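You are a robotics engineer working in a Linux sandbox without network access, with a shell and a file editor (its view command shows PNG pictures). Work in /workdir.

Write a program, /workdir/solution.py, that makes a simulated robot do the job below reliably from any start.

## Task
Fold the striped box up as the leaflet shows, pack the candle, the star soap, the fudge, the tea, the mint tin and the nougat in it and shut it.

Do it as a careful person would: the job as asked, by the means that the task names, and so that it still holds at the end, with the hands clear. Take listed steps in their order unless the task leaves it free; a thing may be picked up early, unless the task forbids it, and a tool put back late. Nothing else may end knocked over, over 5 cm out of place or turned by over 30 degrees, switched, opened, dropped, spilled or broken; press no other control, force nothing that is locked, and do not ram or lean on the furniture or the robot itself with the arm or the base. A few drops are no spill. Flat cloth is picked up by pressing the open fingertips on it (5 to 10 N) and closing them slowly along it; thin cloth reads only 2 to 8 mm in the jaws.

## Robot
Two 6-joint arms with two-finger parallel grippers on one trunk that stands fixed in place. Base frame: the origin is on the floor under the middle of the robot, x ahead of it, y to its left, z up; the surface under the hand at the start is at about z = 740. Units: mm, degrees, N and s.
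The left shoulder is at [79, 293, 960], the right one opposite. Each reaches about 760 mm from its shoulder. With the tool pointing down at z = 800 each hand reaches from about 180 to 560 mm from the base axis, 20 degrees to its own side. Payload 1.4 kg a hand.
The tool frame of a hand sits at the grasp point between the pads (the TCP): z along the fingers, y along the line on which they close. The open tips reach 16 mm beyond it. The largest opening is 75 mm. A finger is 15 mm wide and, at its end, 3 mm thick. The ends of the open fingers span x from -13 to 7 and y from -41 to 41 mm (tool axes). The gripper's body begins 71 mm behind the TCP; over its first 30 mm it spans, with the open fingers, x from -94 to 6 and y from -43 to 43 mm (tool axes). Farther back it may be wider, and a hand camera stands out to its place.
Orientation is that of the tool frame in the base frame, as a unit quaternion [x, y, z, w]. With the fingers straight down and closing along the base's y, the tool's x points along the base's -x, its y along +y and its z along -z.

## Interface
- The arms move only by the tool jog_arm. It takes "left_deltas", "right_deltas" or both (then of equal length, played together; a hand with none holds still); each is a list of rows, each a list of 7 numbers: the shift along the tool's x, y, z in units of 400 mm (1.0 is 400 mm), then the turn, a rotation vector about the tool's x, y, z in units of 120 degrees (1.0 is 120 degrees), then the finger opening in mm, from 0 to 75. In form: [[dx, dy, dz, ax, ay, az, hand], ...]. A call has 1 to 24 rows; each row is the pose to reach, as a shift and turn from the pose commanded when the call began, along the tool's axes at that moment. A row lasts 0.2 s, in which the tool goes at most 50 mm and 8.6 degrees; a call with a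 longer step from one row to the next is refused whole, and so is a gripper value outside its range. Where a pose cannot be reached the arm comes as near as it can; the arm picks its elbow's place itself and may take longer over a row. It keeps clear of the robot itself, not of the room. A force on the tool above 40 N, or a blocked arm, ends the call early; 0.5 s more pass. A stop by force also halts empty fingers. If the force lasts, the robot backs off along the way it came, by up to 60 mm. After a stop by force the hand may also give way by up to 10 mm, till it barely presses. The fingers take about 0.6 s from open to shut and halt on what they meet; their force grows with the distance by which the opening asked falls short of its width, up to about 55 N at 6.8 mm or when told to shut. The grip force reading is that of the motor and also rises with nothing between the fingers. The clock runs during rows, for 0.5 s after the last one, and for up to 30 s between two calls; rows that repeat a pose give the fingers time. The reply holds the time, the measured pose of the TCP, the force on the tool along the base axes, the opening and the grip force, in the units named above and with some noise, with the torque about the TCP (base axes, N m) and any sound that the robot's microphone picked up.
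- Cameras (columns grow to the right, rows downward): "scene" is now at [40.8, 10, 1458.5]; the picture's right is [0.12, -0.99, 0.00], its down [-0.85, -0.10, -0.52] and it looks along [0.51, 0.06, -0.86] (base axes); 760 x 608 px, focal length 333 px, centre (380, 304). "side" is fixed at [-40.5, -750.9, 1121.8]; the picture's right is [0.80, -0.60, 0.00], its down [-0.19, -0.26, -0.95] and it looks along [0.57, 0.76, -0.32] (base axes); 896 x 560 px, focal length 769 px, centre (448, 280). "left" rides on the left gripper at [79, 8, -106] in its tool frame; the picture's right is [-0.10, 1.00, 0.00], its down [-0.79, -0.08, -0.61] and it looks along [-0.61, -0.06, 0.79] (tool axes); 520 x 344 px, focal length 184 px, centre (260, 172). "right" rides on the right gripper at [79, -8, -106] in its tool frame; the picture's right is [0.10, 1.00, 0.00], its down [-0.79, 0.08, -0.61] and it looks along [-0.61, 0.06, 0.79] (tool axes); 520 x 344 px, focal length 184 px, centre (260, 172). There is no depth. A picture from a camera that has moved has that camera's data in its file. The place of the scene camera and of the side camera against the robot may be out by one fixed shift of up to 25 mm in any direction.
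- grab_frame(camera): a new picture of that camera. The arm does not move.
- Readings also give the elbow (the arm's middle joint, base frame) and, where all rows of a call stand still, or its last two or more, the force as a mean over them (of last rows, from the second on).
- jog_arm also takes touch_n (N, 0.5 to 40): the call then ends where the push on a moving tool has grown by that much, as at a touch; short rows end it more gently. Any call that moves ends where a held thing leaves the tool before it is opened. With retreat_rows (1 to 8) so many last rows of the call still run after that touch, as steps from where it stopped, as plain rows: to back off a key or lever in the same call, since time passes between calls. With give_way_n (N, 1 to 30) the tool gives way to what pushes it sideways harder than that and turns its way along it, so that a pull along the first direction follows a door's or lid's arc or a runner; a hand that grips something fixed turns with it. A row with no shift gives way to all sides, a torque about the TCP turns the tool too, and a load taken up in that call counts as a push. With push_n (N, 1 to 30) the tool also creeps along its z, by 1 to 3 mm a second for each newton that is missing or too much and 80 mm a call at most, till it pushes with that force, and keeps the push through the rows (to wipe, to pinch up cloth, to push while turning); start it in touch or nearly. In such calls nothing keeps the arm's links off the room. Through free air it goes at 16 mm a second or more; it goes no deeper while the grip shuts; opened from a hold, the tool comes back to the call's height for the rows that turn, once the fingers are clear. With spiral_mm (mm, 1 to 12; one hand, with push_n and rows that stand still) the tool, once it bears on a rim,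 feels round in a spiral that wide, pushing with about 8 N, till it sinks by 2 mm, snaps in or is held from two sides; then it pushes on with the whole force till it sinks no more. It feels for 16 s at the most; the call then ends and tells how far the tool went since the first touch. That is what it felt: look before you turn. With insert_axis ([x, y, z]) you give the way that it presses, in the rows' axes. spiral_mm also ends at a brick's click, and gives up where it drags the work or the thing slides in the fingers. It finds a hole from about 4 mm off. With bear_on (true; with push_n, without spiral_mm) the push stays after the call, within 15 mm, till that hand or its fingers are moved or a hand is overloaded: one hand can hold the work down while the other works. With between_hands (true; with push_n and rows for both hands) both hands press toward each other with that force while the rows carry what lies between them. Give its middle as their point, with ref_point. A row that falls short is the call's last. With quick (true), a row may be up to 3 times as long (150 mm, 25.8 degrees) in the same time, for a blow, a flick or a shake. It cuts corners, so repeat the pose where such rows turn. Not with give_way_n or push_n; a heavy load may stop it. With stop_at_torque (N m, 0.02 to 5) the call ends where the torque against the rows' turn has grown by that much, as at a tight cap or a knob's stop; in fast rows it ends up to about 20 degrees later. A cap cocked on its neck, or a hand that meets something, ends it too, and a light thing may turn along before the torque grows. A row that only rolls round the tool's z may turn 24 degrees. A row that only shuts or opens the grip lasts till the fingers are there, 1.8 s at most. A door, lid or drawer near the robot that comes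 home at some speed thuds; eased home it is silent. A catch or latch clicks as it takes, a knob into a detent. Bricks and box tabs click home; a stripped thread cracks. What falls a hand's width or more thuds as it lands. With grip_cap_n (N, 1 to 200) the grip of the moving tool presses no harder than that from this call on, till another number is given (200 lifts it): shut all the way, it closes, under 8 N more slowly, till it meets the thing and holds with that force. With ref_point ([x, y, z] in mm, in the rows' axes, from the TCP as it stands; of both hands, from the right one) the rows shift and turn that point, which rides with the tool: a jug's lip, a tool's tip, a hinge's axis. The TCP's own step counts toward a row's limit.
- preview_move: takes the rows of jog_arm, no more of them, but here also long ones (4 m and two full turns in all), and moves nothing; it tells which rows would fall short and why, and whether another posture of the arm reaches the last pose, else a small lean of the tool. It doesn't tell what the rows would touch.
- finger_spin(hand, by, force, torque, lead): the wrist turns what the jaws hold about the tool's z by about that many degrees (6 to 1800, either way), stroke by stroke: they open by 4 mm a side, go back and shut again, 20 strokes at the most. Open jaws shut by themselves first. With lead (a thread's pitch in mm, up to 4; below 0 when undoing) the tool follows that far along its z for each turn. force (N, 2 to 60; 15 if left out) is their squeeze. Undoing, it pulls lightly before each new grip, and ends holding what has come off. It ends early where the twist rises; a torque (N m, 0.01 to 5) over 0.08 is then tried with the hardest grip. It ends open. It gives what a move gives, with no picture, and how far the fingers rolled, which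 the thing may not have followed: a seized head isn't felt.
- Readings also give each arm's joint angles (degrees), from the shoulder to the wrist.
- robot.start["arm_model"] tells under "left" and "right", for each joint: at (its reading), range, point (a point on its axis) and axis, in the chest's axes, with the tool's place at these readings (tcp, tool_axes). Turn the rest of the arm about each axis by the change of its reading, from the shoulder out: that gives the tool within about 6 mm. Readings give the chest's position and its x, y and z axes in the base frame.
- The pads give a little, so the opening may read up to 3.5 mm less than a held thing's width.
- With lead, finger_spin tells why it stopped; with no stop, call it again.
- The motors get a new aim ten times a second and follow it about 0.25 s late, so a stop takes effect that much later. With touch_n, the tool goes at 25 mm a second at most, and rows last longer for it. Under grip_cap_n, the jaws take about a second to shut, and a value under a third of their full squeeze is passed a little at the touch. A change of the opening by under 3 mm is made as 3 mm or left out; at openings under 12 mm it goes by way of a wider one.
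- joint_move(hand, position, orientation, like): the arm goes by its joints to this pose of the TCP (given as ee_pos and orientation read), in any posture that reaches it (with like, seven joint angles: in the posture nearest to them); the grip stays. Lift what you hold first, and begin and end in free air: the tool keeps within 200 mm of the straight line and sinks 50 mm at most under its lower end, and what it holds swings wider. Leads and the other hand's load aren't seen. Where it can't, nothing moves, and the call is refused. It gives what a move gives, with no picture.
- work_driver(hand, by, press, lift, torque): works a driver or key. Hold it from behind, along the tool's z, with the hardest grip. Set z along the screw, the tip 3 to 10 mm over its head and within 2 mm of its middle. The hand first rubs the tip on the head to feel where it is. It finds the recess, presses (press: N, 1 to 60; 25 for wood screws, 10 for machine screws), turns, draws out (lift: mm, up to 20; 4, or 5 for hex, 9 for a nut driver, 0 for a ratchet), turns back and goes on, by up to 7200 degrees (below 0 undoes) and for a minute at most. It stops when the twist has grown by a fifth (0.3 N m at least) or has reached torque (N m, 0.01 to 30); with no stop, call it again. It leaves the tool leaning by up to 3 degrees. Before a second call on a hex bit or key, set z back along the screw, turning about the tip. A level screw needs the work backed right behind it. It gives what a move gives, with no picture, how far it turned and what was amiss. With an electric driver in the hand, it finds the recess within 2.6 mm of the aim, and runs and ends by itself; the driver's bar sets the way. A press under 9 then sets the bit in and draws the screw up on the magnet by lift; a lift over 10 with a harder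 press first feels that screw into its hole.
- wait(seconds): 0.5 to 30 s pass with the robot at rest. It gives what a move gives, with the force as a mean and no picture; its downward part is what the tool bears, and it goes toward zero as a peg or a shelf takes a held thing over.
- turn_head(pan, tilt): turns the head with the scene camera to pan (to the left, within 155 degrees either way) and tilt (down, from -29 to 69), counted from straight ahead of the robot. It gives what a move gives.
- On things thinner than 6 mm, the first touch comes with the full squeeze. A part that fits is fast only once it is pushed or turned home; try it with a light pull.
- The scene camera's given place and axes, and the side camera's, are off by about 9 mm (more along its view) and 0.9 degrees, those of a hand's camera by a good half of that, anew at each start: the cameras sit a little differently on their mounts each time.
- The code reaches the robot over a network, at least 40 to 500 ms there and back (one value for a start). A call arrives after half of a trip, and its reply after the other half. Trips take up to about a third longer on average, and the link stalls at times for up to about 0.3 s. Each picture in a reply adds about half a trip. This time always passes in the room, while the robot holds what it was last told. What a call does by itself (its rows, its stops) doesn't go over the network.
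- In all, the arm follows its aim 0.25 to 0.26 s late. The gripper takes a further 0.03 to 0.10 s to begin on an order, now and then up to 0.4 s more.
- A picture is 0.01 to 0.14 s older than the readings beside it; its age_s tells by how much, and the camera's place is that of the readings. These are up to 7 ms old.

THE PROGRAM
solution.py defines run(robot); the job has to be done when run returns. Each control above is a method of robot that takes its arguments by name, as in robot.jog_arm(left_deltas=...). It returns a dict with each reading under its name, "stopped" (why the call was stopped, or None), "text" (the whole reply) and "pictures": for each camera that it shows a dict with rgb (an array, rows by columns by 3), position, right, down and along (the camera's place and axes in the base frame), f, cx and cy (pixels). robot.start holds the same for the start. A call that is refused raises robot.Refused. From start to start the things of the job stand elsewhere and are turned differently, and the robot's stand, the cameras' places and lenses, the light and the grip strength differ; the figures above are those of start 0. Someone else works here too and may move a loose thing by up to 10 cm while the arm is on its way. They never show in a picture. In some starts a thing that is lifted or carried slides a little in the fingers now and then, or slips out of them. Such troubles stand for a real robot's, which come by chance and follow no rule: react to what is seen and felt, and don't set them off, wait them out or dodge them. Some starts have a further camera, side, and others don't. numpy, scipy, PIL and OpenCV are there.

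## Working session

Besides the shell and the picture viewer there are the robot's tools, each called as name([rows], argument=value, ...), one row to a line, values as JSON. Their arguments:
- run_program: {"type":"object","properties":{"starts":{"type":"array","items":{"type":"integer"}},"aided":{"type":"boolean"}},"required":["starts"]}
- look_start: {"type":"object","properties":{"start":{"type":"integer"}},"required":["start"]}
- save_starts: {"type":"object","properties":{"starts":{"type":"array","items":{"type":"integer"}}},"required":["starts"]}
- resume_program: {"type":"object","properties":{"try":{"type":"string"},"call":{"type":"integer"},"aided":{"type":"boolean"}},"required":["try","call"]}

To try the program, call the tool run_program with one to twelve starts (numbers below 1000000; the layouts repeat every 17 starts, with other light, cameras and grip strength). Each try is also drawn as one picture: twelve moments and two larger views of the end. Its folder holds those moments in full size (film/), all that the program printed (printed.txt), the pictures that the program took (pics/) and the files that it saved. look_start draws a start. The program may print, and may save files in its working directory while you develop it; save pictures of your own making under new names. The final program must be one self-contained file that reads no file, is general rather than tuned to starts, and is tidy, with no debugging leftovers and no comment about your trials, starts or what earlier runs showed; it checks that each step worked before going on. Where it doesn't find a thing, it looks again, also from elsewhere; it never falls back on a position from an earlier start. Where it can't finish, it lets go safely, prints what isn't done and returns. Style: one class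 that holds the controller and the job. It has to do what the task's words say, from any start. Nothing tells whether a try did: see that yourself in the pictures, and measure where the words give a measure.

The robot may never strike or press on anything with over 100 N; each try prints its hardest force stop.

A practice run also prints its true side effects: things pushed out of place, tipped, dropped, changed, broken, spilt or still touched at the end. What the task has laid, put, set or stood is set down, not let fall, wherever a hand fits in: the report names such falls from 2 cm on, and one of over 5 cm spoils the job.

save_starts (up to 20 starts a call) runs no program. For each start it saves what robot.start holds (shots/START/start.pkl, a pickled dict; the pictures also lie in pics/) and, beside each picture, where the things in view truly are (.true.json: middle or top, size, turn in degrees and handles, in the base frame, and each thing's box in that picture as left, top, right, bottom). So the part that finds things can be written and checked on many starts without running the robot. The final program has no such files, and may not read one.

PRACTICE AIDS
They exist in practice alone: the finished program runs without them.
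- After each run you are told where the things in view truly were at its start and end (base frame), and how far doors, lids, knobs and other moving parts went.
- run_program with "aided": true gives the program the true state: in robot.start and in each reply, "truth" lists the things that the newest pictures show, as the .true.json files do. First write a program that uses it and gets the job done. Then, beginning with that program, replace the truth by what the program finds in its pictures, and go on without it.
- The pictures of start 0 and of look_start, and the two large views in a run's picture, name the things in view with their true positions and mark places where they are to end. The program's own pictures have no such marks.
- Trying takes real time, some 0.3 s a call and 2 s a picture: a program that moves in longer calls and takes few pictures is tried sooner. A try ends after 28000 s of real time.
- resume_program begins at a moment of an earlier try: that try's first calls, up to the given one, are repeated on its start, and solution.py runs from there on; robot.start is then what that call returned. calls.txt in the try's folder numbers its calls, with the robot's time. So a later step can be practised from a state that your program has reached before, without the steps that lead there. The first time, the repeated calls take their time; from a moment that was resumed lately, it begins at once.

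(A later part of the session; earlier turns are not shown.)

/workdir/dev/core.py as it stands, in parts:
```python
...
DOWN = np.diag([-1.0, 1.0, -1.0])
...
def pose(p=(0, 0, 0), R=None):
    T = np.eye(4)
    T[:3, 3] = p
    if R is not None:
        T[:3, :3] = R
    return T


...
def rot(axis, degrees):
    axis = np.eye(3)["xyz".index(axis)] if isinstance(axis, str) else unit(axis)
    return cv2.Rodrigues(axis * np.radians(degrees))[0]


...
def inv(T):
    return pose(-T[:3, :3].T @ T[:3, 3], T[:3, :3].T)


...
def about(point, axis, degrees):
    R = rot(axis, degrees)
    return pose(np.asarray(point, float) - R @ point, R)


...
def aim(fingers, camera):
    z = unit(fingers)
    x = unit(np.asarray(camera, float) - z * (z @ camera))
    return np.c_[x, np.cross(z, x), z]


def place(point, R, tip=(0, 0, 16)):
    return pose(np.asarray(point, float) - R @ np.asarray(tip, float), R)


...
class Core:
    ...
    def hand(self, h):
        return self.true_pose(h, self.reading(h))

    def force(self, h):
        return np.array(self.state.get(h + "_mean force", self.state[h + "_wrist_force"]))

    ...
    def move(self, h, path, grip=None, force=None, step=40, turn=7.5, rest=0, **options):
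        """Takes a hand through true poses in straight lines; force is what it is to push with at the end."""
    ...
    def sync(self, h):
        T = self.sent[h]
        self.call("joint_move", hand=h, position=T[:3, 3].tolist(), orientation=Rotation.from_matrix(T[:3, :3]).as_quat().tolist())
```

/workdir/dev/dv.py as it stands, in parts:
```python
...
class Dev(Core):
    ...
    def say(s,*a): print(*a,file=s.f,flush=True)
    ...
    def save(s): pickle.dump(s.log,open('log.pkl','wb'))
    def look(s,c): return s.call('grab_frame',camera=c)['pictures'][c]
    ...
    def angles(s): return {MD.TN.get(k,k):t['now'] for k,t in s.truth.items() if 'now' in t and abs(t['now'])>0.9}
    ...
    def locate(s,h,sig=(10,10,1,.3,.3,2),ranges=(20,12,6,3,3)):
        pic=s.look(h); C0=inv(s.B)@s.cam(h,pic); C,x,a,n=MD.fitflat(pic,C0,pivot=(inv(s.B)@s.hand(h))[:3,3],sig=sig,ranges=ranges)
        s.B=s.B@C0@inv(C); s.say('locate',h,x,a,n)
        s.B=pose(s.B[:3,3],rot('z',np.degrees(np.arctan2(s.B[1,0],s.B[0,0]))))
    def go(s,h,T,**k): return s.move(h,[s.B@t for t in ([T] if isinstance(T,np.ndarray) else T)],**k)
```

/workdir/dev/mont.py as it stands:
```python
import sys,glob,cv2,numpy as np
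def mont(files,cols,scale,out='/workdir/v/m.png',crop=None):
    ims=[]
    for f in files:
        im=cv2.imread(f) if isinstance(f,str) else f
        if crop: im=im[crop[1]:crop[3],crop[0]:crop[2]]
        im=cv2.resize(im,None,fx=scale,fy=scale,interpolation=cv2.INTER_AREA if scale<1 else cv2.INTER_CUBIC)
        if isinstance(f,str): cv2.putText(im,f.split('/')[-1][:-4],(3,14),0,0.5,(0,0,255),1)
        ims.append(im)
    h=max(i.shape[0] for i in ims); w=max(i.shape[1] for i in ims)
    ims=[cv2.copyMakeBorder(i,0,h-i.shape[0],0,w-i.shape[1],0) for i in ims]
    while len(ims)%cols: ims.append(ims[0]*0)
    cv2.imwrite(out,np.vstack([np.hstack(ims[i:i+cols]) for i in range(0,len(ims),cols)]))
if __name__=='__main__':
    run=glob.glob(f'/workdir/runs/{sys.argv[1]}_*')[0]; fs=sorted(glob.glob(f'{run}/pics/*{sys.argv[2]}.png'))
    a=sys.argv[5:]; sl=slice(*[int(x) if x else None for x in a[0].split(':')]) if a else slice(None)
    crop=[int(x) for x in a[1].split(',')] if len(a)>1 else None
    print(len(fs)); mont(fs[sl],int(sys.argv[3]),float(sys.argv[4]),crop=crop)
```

```bash
cd /workdir; cat runs/017*/log.txt | cut -c1-220; python3 dev/mont.py 017 side 2 1 1: 200,100,800,480
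```

```text
locate right [-14.7  -2.6   0.2   0.    0.1   0.5] 87 90
7 press tip [-1.2 39.8  2.2] e [-1.2 -0.2  2.2] [-0.  -0.1  0.1] F [-2.8  0.9 15.5] w 74.9 0.0 {} [349.0, -190.0, 741.0] 172.0 0
8 dragged tip [15.6 41.6  2.7] e [15.6  1.6  2.7] [ 0.1 -3.1  0.2] F [5.1 1.2 6. ] w 74.9 0.1 {} [390.0, -174.0, 741.0] 171.0 0
9 up tip [ 1.9 39.1 37.7] e [ 1.9 -0.9 -2.3] [-0.1 -0.4  0.4] F [ 0.2  0.4 -1.2] w 74.9 0.0 {} [392.0, -174.0, 741.0] 171.0 0
locate right [-31.8  -7.3  -0.6   0.    0.1  14.6] 95 107
locate right [ 0.6 -1.   0.2 -0.1  0.1 -0.1] 96 108
14 press tip [ 0.  95.3  1.7] e [0.  0.3 1.7] [-0.   0.1  0. ] F [-3.9 -1.8 11.8] w 74.9 0.0 {} [392.0, -174.0, 741.0] 171.0 0
15 dragged tip [ 15.2 100.    2.7] e [15.2  5.   2.7] [ 0.4 -3.1  0.7] F [4.5 1.5 6.4] w 74.9 0.0 {} [396.0, -172.0, 741.0] 171.0 0
16 up tip [ 1.  95.2 38.6] e [ 1.   0.2 -1.4] [-0.2  0.2  0.3] F [-0.2 -0.1 -1.4] w 74.9 0.0 {} [398.0, -172.0, 741.0] 171.0 0
locate right [-13.9  -5.5  -0.   -0.    0.1  -0.9] 97 105
locate right [-0.1  0.7  0.2 -0.   0.1  0.3] 90 95
21 press tip [ 0.2 42.   2. ] e [0.2 2.  2. ] [ 0.1 -0.1  0.3] F [ 1.6 -0.  11.5] w 74.9 0.0 {} [398.0, -172.0, 741.0] 171.0 0
22 dragged tip [11.2 43.5  1.9] e [11.2  3.5  1.9] [ 0.2 -2.4  0.2] F [ 3.2  4.1 12.2] w 74.9 0.1 {} [398.0, -172.0, 741.0] 171.0 0
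23 up tip [ 1.  39.8 37.1] e [ 1.  -0.2 -2.9] [-0.1 -0.3  0.3] F [ 0.1  0.3 -1.5] w 74.9 0.1 {} [398.0, -172.0, 741.0] 171.0 0
locate right [-17.3  -3.7  -0.4   0.    0.1   9.4] 90 105
locate right [ 0.5  0.4 -0.2  0.1  0.2  0.1] 104 106
27 touch tip [-110.4    0.8    0.9] e [0.1 0.8 0.9] [ 0.1 -0.2 -0.2] F [-0.9 -1.3  3.7] w 74.9 0.1 {} [398.0, -172.0, 741.0] 171.0 0
28 press tip [-108.9    0.    -2.3] e [ 1.6  0.  -0.3] [-0.2 -0.4  0.1] F [-1.9 -1.4 19.6] w 74.9 0.1 {} [398.0, -172.0, 741.0] 171.0 0
29 close tip [-105.1    1.6   -2.2] e [ 5.4  1.6 -0.2] [ 0.4 -1.  -0.3] F [ 0.4 -0.7 19.9] w 40.3 4.7 {} [399.0, -172.0, 741.0] 171.0 0
30 roll tip [-101.2    4.7    3.2] e [20.3  4.7 -4.7] [ 0.7 -4.5 -0.4] F [10.5 -2.8 31.5] w 39.2 0.0 {} [399.0, -172.0, 741.0] 171.0 0
32 open tip [-117.9    3.2   14.7] e [3.6 3.2 6.8] [ 1.4 -0.4 -0.1] F [10.2 -1.3 28.7] w 74.5 0.0 {} [400.0, -172.0, 741.0] 171.0 0
33 up tip [-123.8   -0.2   43.2] e [-0.9 -0.2  0.2] [ 0.2  0.3 -0.1] F [6.1 2.9 0.4] w 74.9 0.1 {} [400.0, -172.0, 741.0] 171.0 0
locate right [ 1.4  0.7 -0.2  0.2  0.1  0.2] 85 91
36 touch tip [111.3  -0.7   2.2] e [ 0.8 -0.7  2.2] [ 0.2 -0.3  0.1] F [2.8 1.3 9.5] w 74.9 0.1 {} [400.0, -172.0, 741.0] 171.0 0
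37 press tip [112.   -0.4   0.1] e [ 1.5 -0.4  2.1] [ 0.4  0.1 -0. ] F [ 4.8 -2.6 25.3] w 74.5 0.1 {} [400.0, -172.0, 741.0] 171.0 0
38 close tip [109.6  -0.4   0. ] e [-0.9 -0.4  2. ] [0.7 0.2 0.1] F [ 3.9 -1.7 26.2] w 68.0 10.7 {} [399.0, -172.0, 741.0] 171.0 0
39 roll tip [103.1  -0.5  14.3] e [-3.  -0.5  0.2] [-0.2  0.9  0.2] F [-0.6 -1.5 17.5] w 57.2 0.0 {'side+': 11.4} [400.0, -172.0, 741.0] 171.0 0
41 open tip [111.4  -0.1  20. ] e [ 5.3 -0.1  5.9] [-0.2 -1.4 -0.3] F [-1.5 -4.1 14.5] w 74.2 0.1 {'side+': 11.4} [398.0, -172.0, 741.0] 171.0 0
42 up tip [109.4   1.7  41.3] e [ 0.4  1.7 -1.7] [-0.1 -0.2  0.2] F [ 1.   1.5 -0.1] w 74.9 0.1 {'side+': 11.4} [399.0, -172.0, 741.0] 171.0 0
KEEP a 43
4
```

```bash
cd /workdir; cat > solution.py <<'E'
import sys; sys.path.insert(0,'/workdir/dev')
from dv import *
def run(robot):
    b=Dev(robot)
    try: job(b)
    finally: b.save()
def pry(b,h,name,edge,out,cam,roll=13,press=16,cap=15,tilt=1,pic=False,n=3):
    out=np.array([*out,0.]); edge=np.array([*edge,0.]); ax=np.cross(out,[0,0,1]); R=rot(ax,-tilt)@aim([0,0,-1],cam); c=edge+out*(5-37.5)
    b.go(h,place(c+[0,0,22],R),grip=75,rest=1,grip_cap_n=200); b.locate(h)
    b.go(h,place(c+[0,0,1],R),step=12)
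    b.go(h,place(c+[0,0,0],R),force=[0,0,-press],rest=1); f=b.force(h)[2]
    if pic: b.look(h)
    b.go(h,place(c+[0,0,0],R),force=[0,0,-press],rest=4,grip=50,grip_cap_n=cap)
    if pic: b.look(h)
    w=b.state[h+'_width']; g=b.state[h+'_grasp_force']; o=f'{name} tilt {tilt} press {press} ({f:.0f}) cap {cap}: w {w} g {g} u {(inv(b.B)@b.hand(h))[0,3]:.1f}'
    if w>60:
        c=edge-out*w/2; pivot=edge-out*(w+1)
        b.go(h,[about(pivot,ax,a)@place(c,R) for a in np.linspace(0,roll,n+1)[1:]],force=[0,0,-press*.8])
        o+=f" -> a {b.angles().get(name,0)} w {b.state[h+'_width']} g {b.state[h+'_grasp_force']}"
        if pic: b.look(h)
        b.go(h,b.B@b.goal[h]*0+inv(b.B)@b.goal[h],force=[0,0,-press*.8],rest=5); o+=f" -> a {b.angles().get(name,0)} w {b.state[h+'_width']}"
    b.go(h,pose([0,0,20])@inv(b.B)@b.goal[h],grip=75); b.say(o,b.angles())
def job(b):
    b.sync('left'); b.sync('right')
    b.move('left',pose([300,200,950],DOWN))
    b.go('right',place([-110,0,60],aim([0,0,-1],[0,1,0]))); b.locate('right')
    i=0
    for tilt in (0,1.5,3):
        for press in (8,16):
            for cap in (8,14,22):
                pry(b,'right','side-',(-143,0),(-1,0),[0,1,0],press=press,cap=cap,tilt=tilt,pic=cap==14 and press==16)
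E
sed -i "s/; s.say('locate',h,x,a,n)/; (abs(x).max()>2.5 or a<.7*n) and s.say('locate',h,x,a,n)/" dev/dv.py
```

```text
(no output)
```

run_program(starts=[12], aided=true)

```text
start 12: the program ran to its end; ended at 202 s after 131 calls; force stops 0; side effects: none; picture: runs/018_start12/film.png
truly, at the start (base frame, mm): striped box middle [349.0, -190.0, 741.0], turned 172.0 degrees; candle middle [415.0, 219.0, 759.0], turned 26.0 degrees; striped box inside top [349.0, -192.0, 742.0], turned 172.0 degrees; star soap middle [479.0, 247.0, 758.0], turned 13.0 degrees; fudge middle [444.0, 144.0, 758.0], turned 109.0 degrees; tea middle [509.0, 170.0, 759.0], turned 28.0 degrees; mint tin middle [474.0, 70.0, 758.0], turned 10.0 degrees; nougat middle [539.0, 96.0, 758.0], turned 116.0 degrees; striped box front wall middle [363.0, -96.0, 741.0], turned to -0.0 degrees (shut 90.0, open 0.0); striped box wall top middle [367.0, -68.0, 741.0], turned to -0.0 degrees (shut 90.0, open 0.0); striped box inner wall middle [371.0, -40.0, 741.0], turned to -0.0 degrees (shut 90.0, open 0.0); striped box right front ear middle [248.0, -78.0, 741.0], turned to -0.0 degrees (shut 90.0, open 0.0); striped box right side middle [233.0, -173.0, 741.0], turned to -0.0 degrees (shut 90.0, open 0.0); treats board middle [477.0, 157.0, 744.0], turned 22.0 degrees; striped box left front ear middle [479.0, -112.0, 741.0], turned to -0.0 degrees (shut 90.0, open 0.0); striped box left side middle [465.0, -207.0, 741.0], turned to -0.0 degrees (shut 90.0, open 0.0)
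truly, at the end (base frame, mm): striped box middle [282.0, -197.0, 741.0], turned -180.0 degrees; candle middle [415.0, 219.0, 759.0], turned 26.0 degrees; striped box inside top [282.0, -198.0, 742.0], turned -180.0 degrees; star soap middle [479.0, 247.0, 758.0], turned 13.0 degrees; fudge middle [444.0, 144.0, 758.0], turned 109.0 degrees; tea middle [509.0, 170.0, 759.0], turned 28.0 degrees; mint tin middle [474.0, 70.0, 758.0], turned 10.0 degrees; nougat middle [539.0, 96.0, 758.0], turned 116.0 degrees; striped box left side middle [398.0, -196.0, 745.0], turned to 8.6 degrees (shut 90.0, open 0.0); striped box left front ear middle [398.0, -100.0, 745.0], turned to 0.3 degrees (shut 90.0, open 0.0); striped box left back ear middle [399.0, -291.0, 745.0], turned to 0.4 degrees (shut 90.0, open 0.0); striped box front wall middle [281.0, -101.0, 741.0], turned to 0.0 degrees (shut 90.0, open 0.0); striped box back wall middle [282.0, -292.0, 741.0], turned to 0.1 degrees (shut 90.0, open 0.0); striped box wall top middle [281.0, -73.0, 741.0], turned to 0.0 degrees (shut 90.0, open 0.0); striped box inner wall middle [281.0, -45.0, 741.0], turned to 0.0 degrees (shut 90.0, open 0.0); striped box left lid wing middle [390.0, -387.0, 741.0], turned to 0.2 degrees (shut 90.0, open 0.0)
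truly, parts that move: striped box front wall turns from 90 (shut) to 0 (open) degrees: -0 at the start, -0 to 0.2 on the way, 0 at the end; striped box wall top turns from 90 (shut) to 0 (open) degrees: -0 at the start, -0 to -0 on the way, 0 at the end; striped box inner wall turns from 90 (shut) to 0 (open) degrees: -0 at the start, -0 to -0 on the way, 0 at the end; striped box right front ear turns from 90 (shut) to 0 (open) degrees: -0 at the start, -0 to -0 on the way, -0 at the end; striped box right side turns from 90 (shut) to 0 (open) degrees: -0 at the start, -0 to -0 on the way, -0 at the end; striped box left front ear turns from 90 (shut) to 0 (open) degrees: -0 at the start, -0 to 0.6 on the way, 0.3 at the end; striped box left side turns from 90 (shut) to 0 (open) degrees: -0 at the start, -0 to 22.3 on the way, 8.6 at the end; striped box left back ear turns from 90 (shut) to 0 (open) degrees: 0 at the start, 0 to 0.5 on the way, 0.4 at the end
```

```bash
cd /workdir; cat runs/018*/log.txt | cut -c1-220
```

```text
locate right [-13.1  -3.8  -0.2   0.1   0.1   0.9] 90 91
side- tilt 0 press 8 (10) cap 8: w 51.5 g 2.7 u -106.9 {}
side- tilt 0 press 8 (8) cap 14: w 50.4 g 1.6 u -108.0 {}
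side- tilt 0 press 8 (10) cap 22: w 50.8 g 3.3 u -107.7 {}
side- tilt 0 press 16 (22) cap 8: w 69.8 g 7.4 u -106.7 -> a 0 w 54.4 g 0.0 -> a 0 w 50.8 {}
side- tilt 0 press 16 (18) cap 14: w 51.1 g 4.7 u -106.6 {}
locate right [-3.   2.7 -0.1  0.1  0.1 -0.6] 83 85
side- tilt 0 press 16 (15) cap 22: w 51.1 g 4.7 u -104.7 {}
locate right [ 5.5 -3.   0.1 -0.   0.1  0.6] 75 80
side- tilt 1.5 press 8 (6) cap 8: w 50.8 g 3.1 u -109.6 {'side-': 1.3}
locate right [-8.   2.  -0.1  0.   0.1 -1.2] 81 82
side- tilt 1.5 press 8 (7) cap 14: w 50.8 g 3.3 u -111.0 {'side-': 1.0}
locate right [-12.4   2.4  -0.    0.    0.   -1.7] 79 80
side- tilt 1.5 press 8 (7) cap 22: w 50.0 g 4.6 u -111.4 {'side-': 1.1}
locate right [-7.3  1.1 -0.   0.   0.  -0.9] 74 77
side- tilt 1.5 press 16 (13) cap 8: w 71.3 g 9.9 u -107.4 -> a 19.5 w 67.3 g 6.7 -> a 19.5 w 67.3 {'side-': 4.7}
side- tilt 1.5 press 16 (16) cap 14: w 68.8 g 8.4 u -108.3 -> a 20.3 w 58.3 g 2.3 -> a 6.6 w 51.8 {'side-': 6.6}
locate right [-7.1  0.8  0.  -0.  -0.  -0.8] 66 75
side- tilt 1.5 press 16 (19) cap 22: w 53.3 g 15.3 u -113.0 {'side-': 7.7}
locate right [-7.2  1.6  0.1 -0.1 -0.  -0.9] 66 75
side- tilt 3 press 8 (6) cap 8: w 50.0 g 4.1 u -114.6 {'side-': 7.5}
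locate right [-4.   3.   0.1 -0.  -0.  -0.7] 66 74
side- tilt 3 press 8 (9) cap 14: w 50.8 g 3.0 u -115.1 {'side-': 7.8}
locate right [-4.9  0.   0.2 -0.1 -0.  -0.3] 64 72
side- tilt 3 press 8 (8) cap 22: w 50.8 g 3.3 u -114.6 {'side-': 7.6}
locate right [-9.8  2.1  0.1 -0.  -0.  -1.1] 61 70
side- tilt 3 press 16 (17) cap 8: w 61.6 g 7.7 u -113.5 -> a 22.2 w 57.6 g 6.2 -> a 22.3 w 57.6 {'side-': 6.7}
side- tilt 3 press 16 (19) cap 14: w 61.6 g 8.4 u -114.4 -> a 22.0 w 60.1 g 9.3 -> a 22.3 w 60.1 {'side-': 7.2}
side- tilt 3 press 16 (18) cap 22: w 52.6 g 13.1 u -116.4 {'side-': 8.6}
```

```bash
cd /workdir; ls; ls dev runs; cat dev/core.py
```

```text
dev
pics
runs
shots
solution.py
start0
state
v
dev:
__pycache__
cal0.py
cal1.py
cal2.py
cal3.py
cal4.py
cals.pkl
core.py
dv.py
lib.py
model.py
mont.py
off.py

runs:
002_start3
003_start8
004_start12
005_start8
006_start12
007_start12
008_start12
009_start12
010_start12
011_start12
012_start12
013_start11
013_start12
013_start9
014_start12
015_start12
016_start12
017_start12
018_start12
import cv2
import numpy as np
from scipy.spatial.transform import Rotation

HANDS = ("left", "right")
DOWN = np.diag([-1.0, 1.0, -1.0])
JOINTS = [0, 1, 3, 4, 5, 6]
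STIFFNESS = np.array([220.0, 350.0, 190.0, 22.0, 14.0, 11.0])
SAG = np.array([0.0, 0.08, 0.03, 0.55, 0.9, 0.0])


def pose(p=(0, 0, 0), R=None):
    T = np.eye(4)
    T[:3, 3] = p
    if R is not None:
        T[:3, :3] = R
    return T


def unit(v):
    v = np.asarray(v, float)
    return v / np.linalg.norm(v, axis=-1, keepdims=True)


def rot(axis, degrees):
    axis = np.eye(3)["xyz".index(axis)] if isinstance(axis, str) else unit(axis)
    return cv2.Rodrigues(axis * np.radians(degrees))[0]


def rotvec(R):
    return np.degrees(Rotation.from_matrix(R).as_rotvec())


def inv(T):
    return pose(-T[:3, :3].T @ T[:3, 3], T[:3, :3].T)


def apply(T, points):
    return np.asarray(points, float) @ T[:3, :3].T + T[:3, 3]


def about(point, axis, degrees):
    R = rot(axis, degrees)
    return pose(np.asarray(point, float) - R @ point, R)


def twist(x):
    return pose(x[:3], cv2.Rodrigues(np.radians(np.asarray(x[3:6], float)))[0])


def blend(A, B, share):
    turn = Rotation.from_matrix(A[:3, :3].T @ B[:3, :3]).as_rotvec() * share
    return pose(A[:3, 3] + share * (B[:3, 3] - A[:3, 3]), A[:3, :3] @ cv2.Rodrigues(turn)[0])


def aim(fingers, camera):
    z = unit(fingers)
    x = unit(np.asarray(camera, float) - z * (z @ camera))
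    return np.c_[x, np.cross(z, x), z]


def place(point, R, tip=(0, 0, 16)):
    return pose(np.asarray(point, float) - R @ np.asarray(tip, float), R)


def sin(degrees):
    return np.sin(np.radians(degrees))


def cos(degrees):
    return np.cos(np.radians(degrees))


class Trouble(Exception):
    pass


class Core:
    def __init__(self, robot, model=None):
        self.robot = robot
        self.state = robot.start
        model = model or robot.start["arm_model"]
        self.arm = {h: self.read_arm(model[h], robot.start["chest position"]) for h in HANDS}
        self.offset = {h: np.zeros(6) for h in HANDS}
        self.sent = {h: self.reading(h) for h in HANDS}
        self.grip = {h: 75.0 for h in HANDS}
        self.load = {h: np.zeros(3) for h in HANDS}
        self.goal = {h: self.hand(h) for h in HANDS}

    @staticmethod
    def read_arm(model, chest):
        at = np.array(model["at"])[JOINTS]
        p = np.array(model["point"])[JOINTS] + [0, 0, round(chest[2], -1)]
        axes = unit(np.array(model["axis"])[JOINTS])
        wrist = p[5] + axes[5] * ((p[4] - p[5]) @ axes[5])
        out = unit(np.r_[p[3, :2] - p[0, :2], 0])
        fore = p[3] - p[2]
        tcp = np.array(model["tcp"]) + [0, 0, round(chest[2], -1)]
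        return dict(base=np.r_[p[0, :2], p[1, 2]], shoulder=(p[1] - p[0]) @ out,
                    upper=np.linalg.norm(p[2] - p[1]), fore=np.linalg.norm(fore),
                    kink=np.degrees(np.arctan2(fore @ out, fore[2])) - at[1] - at[2],
                    neck=np.linalg.norm(wrist - p[3]), wrist=np.array(model["tool_axes"]) @ (wrist - tcp),
                    range=np.array(model["range"])[JOINTS])

    def chain(self, h, q):
        a = self.arm[h]
        out, left, up = np.array([cos(q[0]), sin(q[0]), 0]), np.array([-sin(q[0]), cos(q[0]), 0]), np.array([0, 0, 1.0])
        lean = lambda angle: sin(angle) * out + cos(angle) * up
        pitch = q[1] + q[2] + q[3]
        shoulder = a["base"] + a["shoulder"] * out
        elbow = shoulder + a["upper"] * lean(q[1])
        knuckle = elbow + a["fore"] * lean(q[1] + q[2] + a["kink"])
        wrist = knuckle + a["neck"] * lean(pitch)
        z = lean(pitch) * sin(q[4]) + left * cos(q[4])
        x = lean(pitch + 90) * cos(q[5]) + np.cross(z, lean(pitch + 90)) * sin(q[5])
        R = np.c_[x, np.cross(z, x), z]
        return (pose(wrist - R @ a["wrist"], R), np.array([a["base"], shoulder, elbow, knuckle, wrist, wrist]),
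                np.array([up, left, left, left, lean(pitch + 90), z]))

    def solve(self, h, T):
        a = self.arm[h]
        w = apply(T, a["wrist"]) - a["base"]
        turn = np.degrees(np.arctan2(w[1], w[0]))
        out, left = np.array([cos(turn), sin(turn), 0]), np.array([-sin(turn), cos(turn), 0])
        x, z = T[:3, 0], T[:3, 2]
        pitch = np.degrees(np.arctan2(z @ out, z[2])) % 360
        r, s = w @ out - a["shoulder"] - a["neck"] * sin(pitch), w[2] - a["neck"] * cos(pitch)
        c = (r * r + s * s - a["upper"] ** 2 - a["fore"] ** 2) / (2 * a["upper"] * a["fore"])
        bend = np.degrees(np.arccos(np.clip(c, -1, 1))) - 100 * max(c - 0.94, 0) * 10
        lift = np.degrees(np.arctan2(r, s) - np.arctan2(a["fore"] * sin(bend), a["upper"] + a["fore"] * cos(bend)))
        e = cos(pitch) * out - sin(pitch) * np.array([0, 0, 1.0])
        roll = np.degrees(np.arctan2(x @ np.cross(z, e), x @ e))
        elbow = bend - a["kink"]
        return np.array([turn, lift, elbow, pitch - lift - elbow, np.degrees(np.arccos(np.clip(z @ left, -1, 1))), roll])

    def margin(self, h, q):
        limits = self.arm[h]["range"]
        return min(np.minimum(q - limits[:, 0], limits[:, 1] - q).min(), q[2] + self.arm[h]["kink"] - 20)

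    def torques(self, h, q, force):
        T, points, axes = self.chain(h, q)
        masses = [(1, points[1:3].mean(0), 1.3), (2, points[2:4].mean(0), 1.0), (4, points[4], 0.85), (5, apply(T, [-40, 0, -90]), 0.65)]
        weight = sum(np.where(np.arange(6) <= j, (np.cross(c - points, [0, 0, -9.8 * m]) * axes).sum(1), 0) for j, c, m in masses)
        return weight / 1000, (np.cross(apply(T, [0, 0, 16]) - points, force) * axes).sum(1) / 1000

    def true_pose(self, h, read, offset=None):
        q = self.solve(h, read)
        return self.chain(h, q + (self.offset[h] if offset is None else offset) + SAG * self.torques(h, q, np.zeros(3))[0])[0]

    def command(self, h, T, force):
        q = self.solve(h, T)
        weight, push = self.torques(h, q, force)
        q = q - self.offset[h] - SAG * weight + np.degrees(push / STIFFNESS)
        return self.chain(h, q)[0], q

    def reading(self, h):
        return pose(self.state[h + "_ee_pos"], Rotation.from_quat(self.state[h + "_orientation"]).as_matrix())

    def hand(self, h):
        return self.true_pose(h, self.reading(h))

    def force(self, h):
        return np.array(self.state.get(h + "_mean force", self.state[h + "_wrist_force"]))

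    def call(self, name, **args):
        reply = getattr(self.robot, name)(**args)
        if "t" in reply:
            self.state = reply
        return reply

    def play(self, rows, grips=None, **options):
        """Runs lists of commanded poses, one list a hand."""
        count = max(map(len, rows.values()))
        for first in range(0, count, 20):
            args = {}
            for h, poses in rows.items():
                index = [min(i, len(poses) - 1) for i in range(first, min(first + 20, count))]
                back = inv(self.sent[h])
                widths = (grips or {}).get(h) or [self.grip[h]]
                steps = [(back @ poses[i], widths[min(i, len(widths) - 1)]) for i in index]
                args[h + "_deltas"] = [[*map(float, D[:3, 3] / 400), *map(float, rotvec(D[:3, :3]) / 120), float(np.clip(w, 0, 75))] for D, w in steps]
                self.sent[h], self.grip[h] = poses[index[-1]], steps[-1][1]
            reply = self.call("jog_arm", **args, **options)
            if reply["stopped"]:
                for h in rows:
                    self.sent[h], self.goal[h] = self.reading(h), self.hand(h)
                return False
        return True

    def move(self, h, path, grip=None, force=None, step=40, turn=7.5, rest=0, **options):
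        """Takes a hand through true poses in straight lines; force is what it is to push with at the end."""
        path = [path] if isinstance(path, np.ndarray) else list(path)
        poses, last = [], self.goal[h]
        for T in path:
            D = inv(last) @ T
            n = int(np.ceil(max(np.linalg.norm(D[:3, 3]) / step, np.linalg.norm(rotvec(D[:3, :3])) / turn, 0.01)))
            poses += [blend(last, T, i / n) for i in range(1, n + 1)]
            last = T
        force = np.zeros(3) if force is None else np.asarray(force, float)
        rows = []
        for i, T in enumerate(poses):
            C, q = self.command(h, T, self.load[h] + (force - self.load[h]) * (i + 1) / len(poses))
            if self.margin(h, q) < 0.5:
                raise Trouble(f"the {h} hand can't reach {T[:3, 3].round()} {q.round()}")
            before = rows[-1] if rows else self.sent[h]
            D = inv(before) @ C
            n = int(np.ceil(max(np.linalg.norm(D[:3, 3]) / 48, np.linalg.norm(rotvec(D[:3, :3])) / 8.4, 0.01)))
            rows += [blend(before, C, k / n) for k in range(1, n + 1)]
        self.goal[h], self.load[h] = last, force
        if grip is not None:
            self.grip[h] = grip
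        return self.play({h: rows + rows[-1:] * rest}, **options)

    def swing(self, h, T, grip=None, rest=1):
        """Takes a hand to a true pose by its joints."""
        start, end = self.solve(h, self.goal[h]), self.solve(h, T)
        n = int(abs(end - start).max() / 6) + 1
        return self.move(h, [self.chain(h, start + (end - start) * i / n)[0] for i in range(1, n + 1)], grip, step=47, turn=8.3, rest=rest)

    def sync(self, h):
        T = self.sent[h]
        self.call("joint_move", hand=h, position=T[:3, 3].tolist(), orientation=Rotation.from_matrix(T[:3, :3]).as_quat().tolist())
```

```bash
cd /workdir; cat dev/dv.py; cat dev/model.py; cat solution.py; cat dev/mont.py
```

```text
import pickle,os,sys
from core import *
import model as MD
np.set_printoptions(precision=1,suppress=True,linewidth=220)
class Dev(Core):
    def __init__(s,robot,st=12,resume=None):
        s.log=[]; s.n=0; s.truth={}; s.f=open('log.txt','a'); s.upd(robot.start)
        super().__init__(robot,pickle.load(open(f'/workdir/shots/{st}/start.pkl','rb'))['arm_model'])
        c=pickle.load(open('/workdir/dev/cals.pkl','rb'))[st]
        s.offset={h:c[h][0]*([-1,1,1,1,-1,-1] if h=='left' else 1) for h in HANDS}; s.mount={h:c[h][1] for h in HANDS}; s.goal={h:s.hand(h) for h in HANDS}
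        if resume:
            d=pickle.load(open(f'/workdir/state/{resume}.pkl','rb')); s.__dict__.update(d); s.upd(robot.start)
        else: s.B=s.tbox()
    def keep(s,name):
        os.makedirs('/workdir/state',exist_ok=True); s.say('KEEP',name,s.n)
        pickle.dump({k:v for k,v in s.__dict__.items() if k not in('robot','log','f','state')},open(f'/workdir/state/{name}.pkl','wb'))
    def say(s,*a): print(*a,file=s.f,flush=True)
    def upd(s,r):
        for t in r.get('truth',[]): s.truth[t['name'].replace('striped box ','')]=t
    def call(s,name,**k):
        r=super().call(name,**k); s.n+=1; s.upd(r)
        extra=[l for l in r['text'].split('\n') if not l.startswith(('left_','right_','chest','head','t:','taken')) and 'joints allow' not in l]
        if extra: s.say('   #',s.n,extra)
        s.log.append(dict(name=name,r=r,n=s.n,state={a:b for a,b in s.state.items() if a not in('pictures','truth','text')},cmd={h:s.sent[h].copy() for h in HANDS},grip=dict(s.grip),ang=s.angles(),B=s.B,TB=s.tbox()))
        return r
    def save(s): pickle.dump(s.log,open('log.pkl','wb'))
    def look(s,c): return s.call('grab_frame',camera=c)['pictures'][c]
    def tbox(s):
        b=s.truth['striped box']; return pose([b['centre'][0],b['centre'][1],740],rot('z',b['yaw']))
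    def angles(s): return {MD.TN.get(k,k):t['now'] for k,t in s.truth.items() if 'now' in t and abs(t['now'])>0.9}
    def rep(s,tag,h='right',tip=(0,0,16)):
        T=inv(s.B)@s.hand(h); R=s.B[:3,:3].T; t=s.truth['striped box']; G=inv(s.B)@s.goal[h]
        s.say(s.n,tag,'tip',apply(T,tip),'e',apply(T,tip)-apply(G,tip),rotvec(T[:3,:3]@G[:3,:3].T),'F',R@s.force(h),'w',s.state[h+'_width'],s.state[h+'_grasp_force'],s.angles(),t['centre'],t['yaw'],t['tilt'])
    def M0(s,h):
        k=1 if h=='left' else -1
        u,_,v=np.linalg.svd(np.array([[-.097*k,-.787,-.609],[.995,-.077*k,-.06*k],[0,-.612,.791]])); return pose([79.5,7.77*k,-106.3],u@v)
    def cam(s,h,pic): return s.true_pose(h,MD.campose(pic)@inv(s.M0(h)))@s.mount[h]
    def locate(s,h,sig=(10,10,1,.3,.3,2),ranges=(20,12,6,3,3)):
        pic=s.look(h); C0=inv(s.B)@s.cam(h,pic); C,x,a,n=MD.fitflat(pic,C0,pivot=(inv(s.B)@s.hand(h))[:3,3],sig=sig,ranges=ranges)
        s.B=s.B@C0@inv(C); (abs(x).max()>2.5 or a<.7*n) and s.say('locate',h,x,a,n)
        s.B=pose(s.B[:3,3],rot('z',np.degrees(np.arctan2(s.B[1,0],s.B[0,0]))))
    def go(s,h,T,**k): return s.move(h,[s.B@t for t in ([T] if isinstance(T,np.ndarray) else T)],**k)
from lib import *
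def mirror(p): return [(-u,v) for u,v in p[::-1]]
def both(p): return p+mirror(p)
PAN={'base':(None,None,None,both([(91,-69.5),(91,69.5)])),
 'front':('base',(0,-69.5),(-1,0),both([(91,-121.5),(91,-69.5)])),
 'top':('front',(0,-121.5),(-1,0),both([(88.5,-126.4),(88.5,-121.5)])),
 'inner':('top',(0,-126.4),(-1,0),both([(85.3,-176.8),(88.5,-126.4)])),
 'back':('base',(0,69.5),(1,0),both([(91,69.5),(91,122.5)])),
 'lid':('back',(0,122.5),(1,0),both([(87.7,122.5),(87.7,254)])),
 'flap':('lid',(0,254),(1,0),both([(82,254),(72,299.3)]))}
for s,k in ((1,'+'),(-1,'-')):
    f=(lambda p:p) if s>0 else mirror
    PAN['side'+k]=('base',(91*s,0),(0,-s),f([(91,-67.2),(143,-67.2),(143,67.2),(91,67.2)]))
    PAN['fear'+k]=('side'+k,(0,-67.2),(-1,0),f([(92.3,-127.3),(130.5,-127.3),(141.2,-108),(141.2,-67.2),(92.3,-67.2)]))
    PAN['bear'+k]=('side'+k,(0,67.2),(1,0),f([(92.3,67.2),(141.2,67.2),(141.2,103),(130.5,124),(92.3,124)]))
    PAN['wing'+k]=('lid',(87.7*s,0),(0,-s),f([(87.7,124.5),(103.9,130.5),(118.4,146),(132.5,174.5),(132.5,232.4),(87.7,250)]))
DISC={'front':(0,-95.6),'inner':(0,-151.9),'back':(0,95.8),'flap':(0,276.4)}
for s,k in ((1,'+'),(-1,'-')): DISC.update({'side'+k:(117*s,0),'fear'+k:(116.7*s,-96.5),'bear'+k:(116.7*s,95.1),'wing'+k:(109.7*s,188.3)})
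TN={'right side':'side+','left side':'side-','right front ear':'fear+','left front ear':'fear-','right back ear':'bear+','left back ear':'bear-','front wall':'front','wall top':'top','inner wall':'inner','back wall':'back','lid':'lid','lid flap':'flap','right lid wing':'wing+','left lid wing':'wing-'}
MID=0.8
def frames(ang):
    F={}
    for k,(par,p,a,_) in PAN.items():
        F[k]=np.eye(4) if par is None else F[par]@about([*p,MID],[*a,0],ang.get(k,0))
    return F
def poly3(k,F,z=MID): return ap(F[k],[(*p,z) for p in PAN[k][3]])
def project(pic,C,P):
    c=(np.asarray(P)-C[:3,3])@C[:3,:3]; return c[...,:2]/np.maximum(c[...,2:],1)*pic['f']+[pic['cx']-.5,pic['cy']-.5]
def draw(pic,C,ang,sc=1):
    im=np.ascontiguousarray(pic['rgb'][...,::-1]).copy(); F=frames(ang)
    if sc!=1: im=cv2.resize(im,None,fx=sc,fy=sc,interpolation=cv2.INTER_CUBIC)
    for k in PAN:
        P=poly3(k,F)
        for a,b in zip(P,np.roll(P,1,0)):
            Q=a+(b-a)*np.linspace(0,1,25)[:,None]; Q=Q[(Q-C[:3,3])@C[:3,2]>10]
            for p in (project(pic,C,Q)+.5)*sc-.5:
                if abs(p).max()<5000: cv2.circle(im,(int(round(p[0])),int(round(p[1]))),0,(0,0,255),-1)
    return im
OUT=both([(85.3,-176.8),(88.5,-126.4),(92.3,-127.3),(130.5,-127.3),(141.2,-108),(141.2,-67.2),(143,-67),(143,67),(141.2,67.2),(141.2,103),(130.5,124),(92.3,124),(103.9,130.5),(118.4,146),(132.5,174.5),(132.5,232.4),(87.7,250),(82,254),(72,299.3)])
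def samples(poly,step=5):
    P=[];N=[]; poly=np.array(poly,float)
    for a,b in zip(poly,np.roll(poly,-1,0)):
        L=np.linalg.norm(b-a); n=int(L/step)
        if n<2: continue
        for t in (np.arange(n)+.5)/n: P.append([*(a+(b-a)*t),0]); N.append([(b-a)[1]/L,-(b-a)[0]/L,0])
    return np.array(P),np.array(N)
def twist(x,c):
    R=Ro.from_rotvec(np.radians(x[3:6])).as_matrix(); return pose(c-R@c+x[:3],R)
def samp(im,p): return cv2.remap(im,p[...,0].astype(np.float32),p[...,1].astype(np.float32),cv2.INTER_LINEAR,borderMode=cv2.BORDER_CONSTANT,borderValue=0)
def fitflat(pic,C0,pivot=None,sig=(10,10,10,4,4,4),ranges=(30,20,12,6,3,3)):
    f=pic['rgb'].astype(np.float32); Y=f.mean(2); g=(f[...,1]-f[...,2])/(Y+1)+0.35*(f[...,1]-f[...,0])/(Y+1)
    g=cv2.GaussianBlur(g,(0,0),0.8); ok=cv2.erode((cv2.GaussianBlur(Y,(0,0),2)>75).astype(np.float32),np.ones((5,5)))
    P,N=samples(OUT); P[:,2]=1.0; x=np.zeros(6); c=C0[:3,3] if pivot is None else pivot
    for R in ranges:
        C=twist(x,c)@C0; p=project(pic,C,P); n=project(pic,C,P+np.cross([0,0,1],N))-p; n=np.c_[n[:,1],-n[:,0]]; n/=np.linalg.norm(n,axis=1)[:,None]+1e-9
        n*=np.sign(((project(pic,C,P+N)-p)*n).sum(1))[:,None]
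        w=4; t=np.arange(-R-w,R+w+1); Q=p[:,None]+n[:,None]*t[:,None]; G=samp(g,Q); O=samp(ok,Q)
        ker=np.r_[-np.ones(w),0,np.ones(w)]/w; D=cv2.filter2D(G,-1,ker[None])[:,w:-w]*(cv2.erode(O,np.ones((1,2*w+1)))[:,w:-w]>.99)
        j=D.argmax(1); i=np.arange(len(P)); v=D[i,j]; j=np.clip(j,1,2*R-1)
        off=j-R+np.clip(.5*(D[i,j-1]-D[i,j+1])/np.minimum(D[i,j-1]-2*D[i,j]+D[i,j+1],-1e-6),-1,1)
        m=(v>0.06)&((P-C[:3,3])@C[:3,2]>20); tg=(p+n*off[:,None])[m]
        def res(x): return ((project(pic,twist(x,c)@C0,P[m])-tg)*n[m]).sum(1)
        for _ in range(5):
            r=res(x); J=np.array([(res(x+np.eye(6)[k]*.01)-r)/.01 for k in range(6)]).T; s=max(R/4,.7); W=1/(1+(r/s)**2)/s**2/6
            x=x-np.linalg.solve(J.T@(J*W[:,None])+np.diag(1/np.square(sig)),J.T@(W*r)+x/np.square(sig))
    return twist(x,c)@C0,x,(abs(res(x))<1).sum(),m.sum()
def tool(zdir,xhint):
    z=np.array(zdir,float); z/=np.linalg.norm(z); x=np.array(xhint,float); x=x-z*(x@z); x/=np.linalg.norm(x); return np.c_[x,np.cross(z,x),z]
def at(p,R,tip=(0,0,16)): return pose(np.array(p,float)-R@np.array(tip,float),R)
class X(Bot):
    def setup(s):
        s.B=s.box(); s.E={}
    def cal(s,h):
        pic=s.look(h); C0=inv(s.box())@campose(pic); C,x,a,n=fitflat(pic,C0,pivot=(inv(s.box())@s.T(h))[:3,3]); s.E[h]=s.box()@C0@inv(C)@inv(s.box()); s.say('cal',h,x,a,n)
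    def W(s,h,T): return s.E.get(h,np.eye(4))@s.B@T
    def inbox(s,h): return inv(s.B)@inv(s.E.get(h,np.eye(4)))@s.T(h)
    def rep(s,tag,h='right',tip=(0,0,16)):
        T=s.inbox(h); R=s.B[:3,:3].T; t=s.truth['striped box']
        s.say(s.n,tag,'tip',ap(T,tip),'e',R@(ap(s.T(h),tip)-ap(s.cmd[h],tip)),'F',R@s.F(h),'w',s.r[h+'_width'],{TN.get(k,k):v for k,v in s.angles().items()},(inv(s.B)@s.box())[:2,3],t['yaw'],t['tilt'])
    def floor(s,h,p,R,tip,z=10):
        s.go(**{h:s.W(h,at([*p,z],R,tip))},hold=2)
        while z>-15:
            z-=2; s.go(**{h:s.W(h,at([*p,z],R,tip))},hold=2); m=ap(s.inbox(h),tip)[2]
            if m-z>4.2: return m
import sys; sys.path.insert(0,'/workdir/dev')
from dv import *
def run(robot):
    b=Dev(robot)
    try: job(b)
    finally: b.save()
def pry(b,h,name,edge,out,cam,roll=13,press=16,cap=15,tilt=1,pic=False,n=3):
    out=np.array([*out,0.]); edge=np.array([*edge,0.]); ax=np.cross(out,[0,0,1]); R=rot(ax,-tilt)@aim([0,0,-1],cam); c=edge+out*(5-37.5)
    b.go(h,place(c+[0,0,22],R),grip=75,rest=1,grip_cap_n=200); b.locate(h)
    b.go(h,place(c+[0,0,1],R),step=12)
    b.go(h,place(c+[0,0,0],R),force=[0,0,-press],rest=1); f=b.force(h)[2]
    if pic: b.look(h)
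    b.go(h,place(c+[0,0,0],R),force=[0,0,-press],rest=4,grip=50,grip_cap_n=cap)
    if pic: b.look(h)
    w=b.state[h+'_width']; g=b.state[h+'_grasp_force']; o=f'{name} tilt {tilt} press {press} ({f:.0f}) cap {cap}: w {w} g {g} u {(inv(b.B)@b.hand(h))[0,3]:.1f}'
    if w>60:
        c=edge-out*w/2; pivot=edge-out*(w+1)
        b.go(h,[about(pivot,ax,a)@place(c,R) for a in np.linspace(0,roll,n+1)[1:]],force=[0,0,-press*.8])
        o+=f" -> a {b.angles().get(name,0)} w {b.state[h+'_width']} g {b.state[h+'_grasp_force']}"
        if pic: b.look(h)
        b.go(h,b.B@b.goal[h]*0+inv(b.B)@b.goal[h],force=[0,0,-press*.8],rest=5); o+=f" -> a {b.angles().get(name,0)} w {b.state[h+'_width']}"
    b.go(h,pose([0,0,20])@inv(b.B)@b.goal[h],grip=75); b.say(o,b.angles())
def job(b):
    b.sync('left'); b.sync('right')
    b.move('left',pose([300,200,950],DOWN))
    b.go('right',place([-110,0,60],aim([0,0,-1],[0,1,0]))); b.locate('right')
    i=0
    for tilt in (0,1.5,3):
        for press in (8,16):
            for cap in (8,14,22):
                pry(b,'right','side-',(-143,0),(-1,0),[0,1,0],press=press,cap=cap,tilt=tilt,pic=cap==14 and press==16)
import sys,glob,cv2,numpy as np
def mont(files,cols,scale,out='/workdir/v/m.png',crop=None):
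    ims=[]
    for f in files:
        im=cv2.imread(f) if isinstance(f,str) else f
        if crop: im=im[crop[1]:crop[3],crop[0]:crop[2]]
        im=cv2.resize(im,None,fx=scale,fy=scale,interpolation=cv2.INTER_AREA if scale<1 else cv2.INTER_CUBIC)
        if isinstance(f,str): cv2.putText(im,f.split('/')[-1][:-4],(3,14),0,0.5,(0,0,255),1)
        ims.append(im)
    h=max(i.shape[0] for i in ims); w=max(i.shape[1] for i in ims)
    ims=[cv2.copyMakeBorder(i,0,h-i.shape[0],0,w-i.shape[1],0) for i in ims]
    while len(ims)%cols: ims.append(ims[0]*0)
    cv2.imwrite(out,np.vstack([np.hstack(ims[i:i+cols]) for i in range(0,len(ims),cols)]))
if __name__=='__main__':
    run=glob.glob(f'/workdir/runs/{sys.argv[1]}_*')[0]; fs=sorted(glob.glob(f'{run}/pics/*{sys.argv[2]}.png'))
    a=sys.argv[5:]; sl=slice(*[int(x) if x else None for x in a[0].split(':')]) if a else slice(None)
    crop=[int(x) for x in a[1].split(',')] if len(a)>1 else None
    print(len(fs)); mont(fs[sl],int(sys.argv[3]),float(sys.argv[4]),crop=crop)
```

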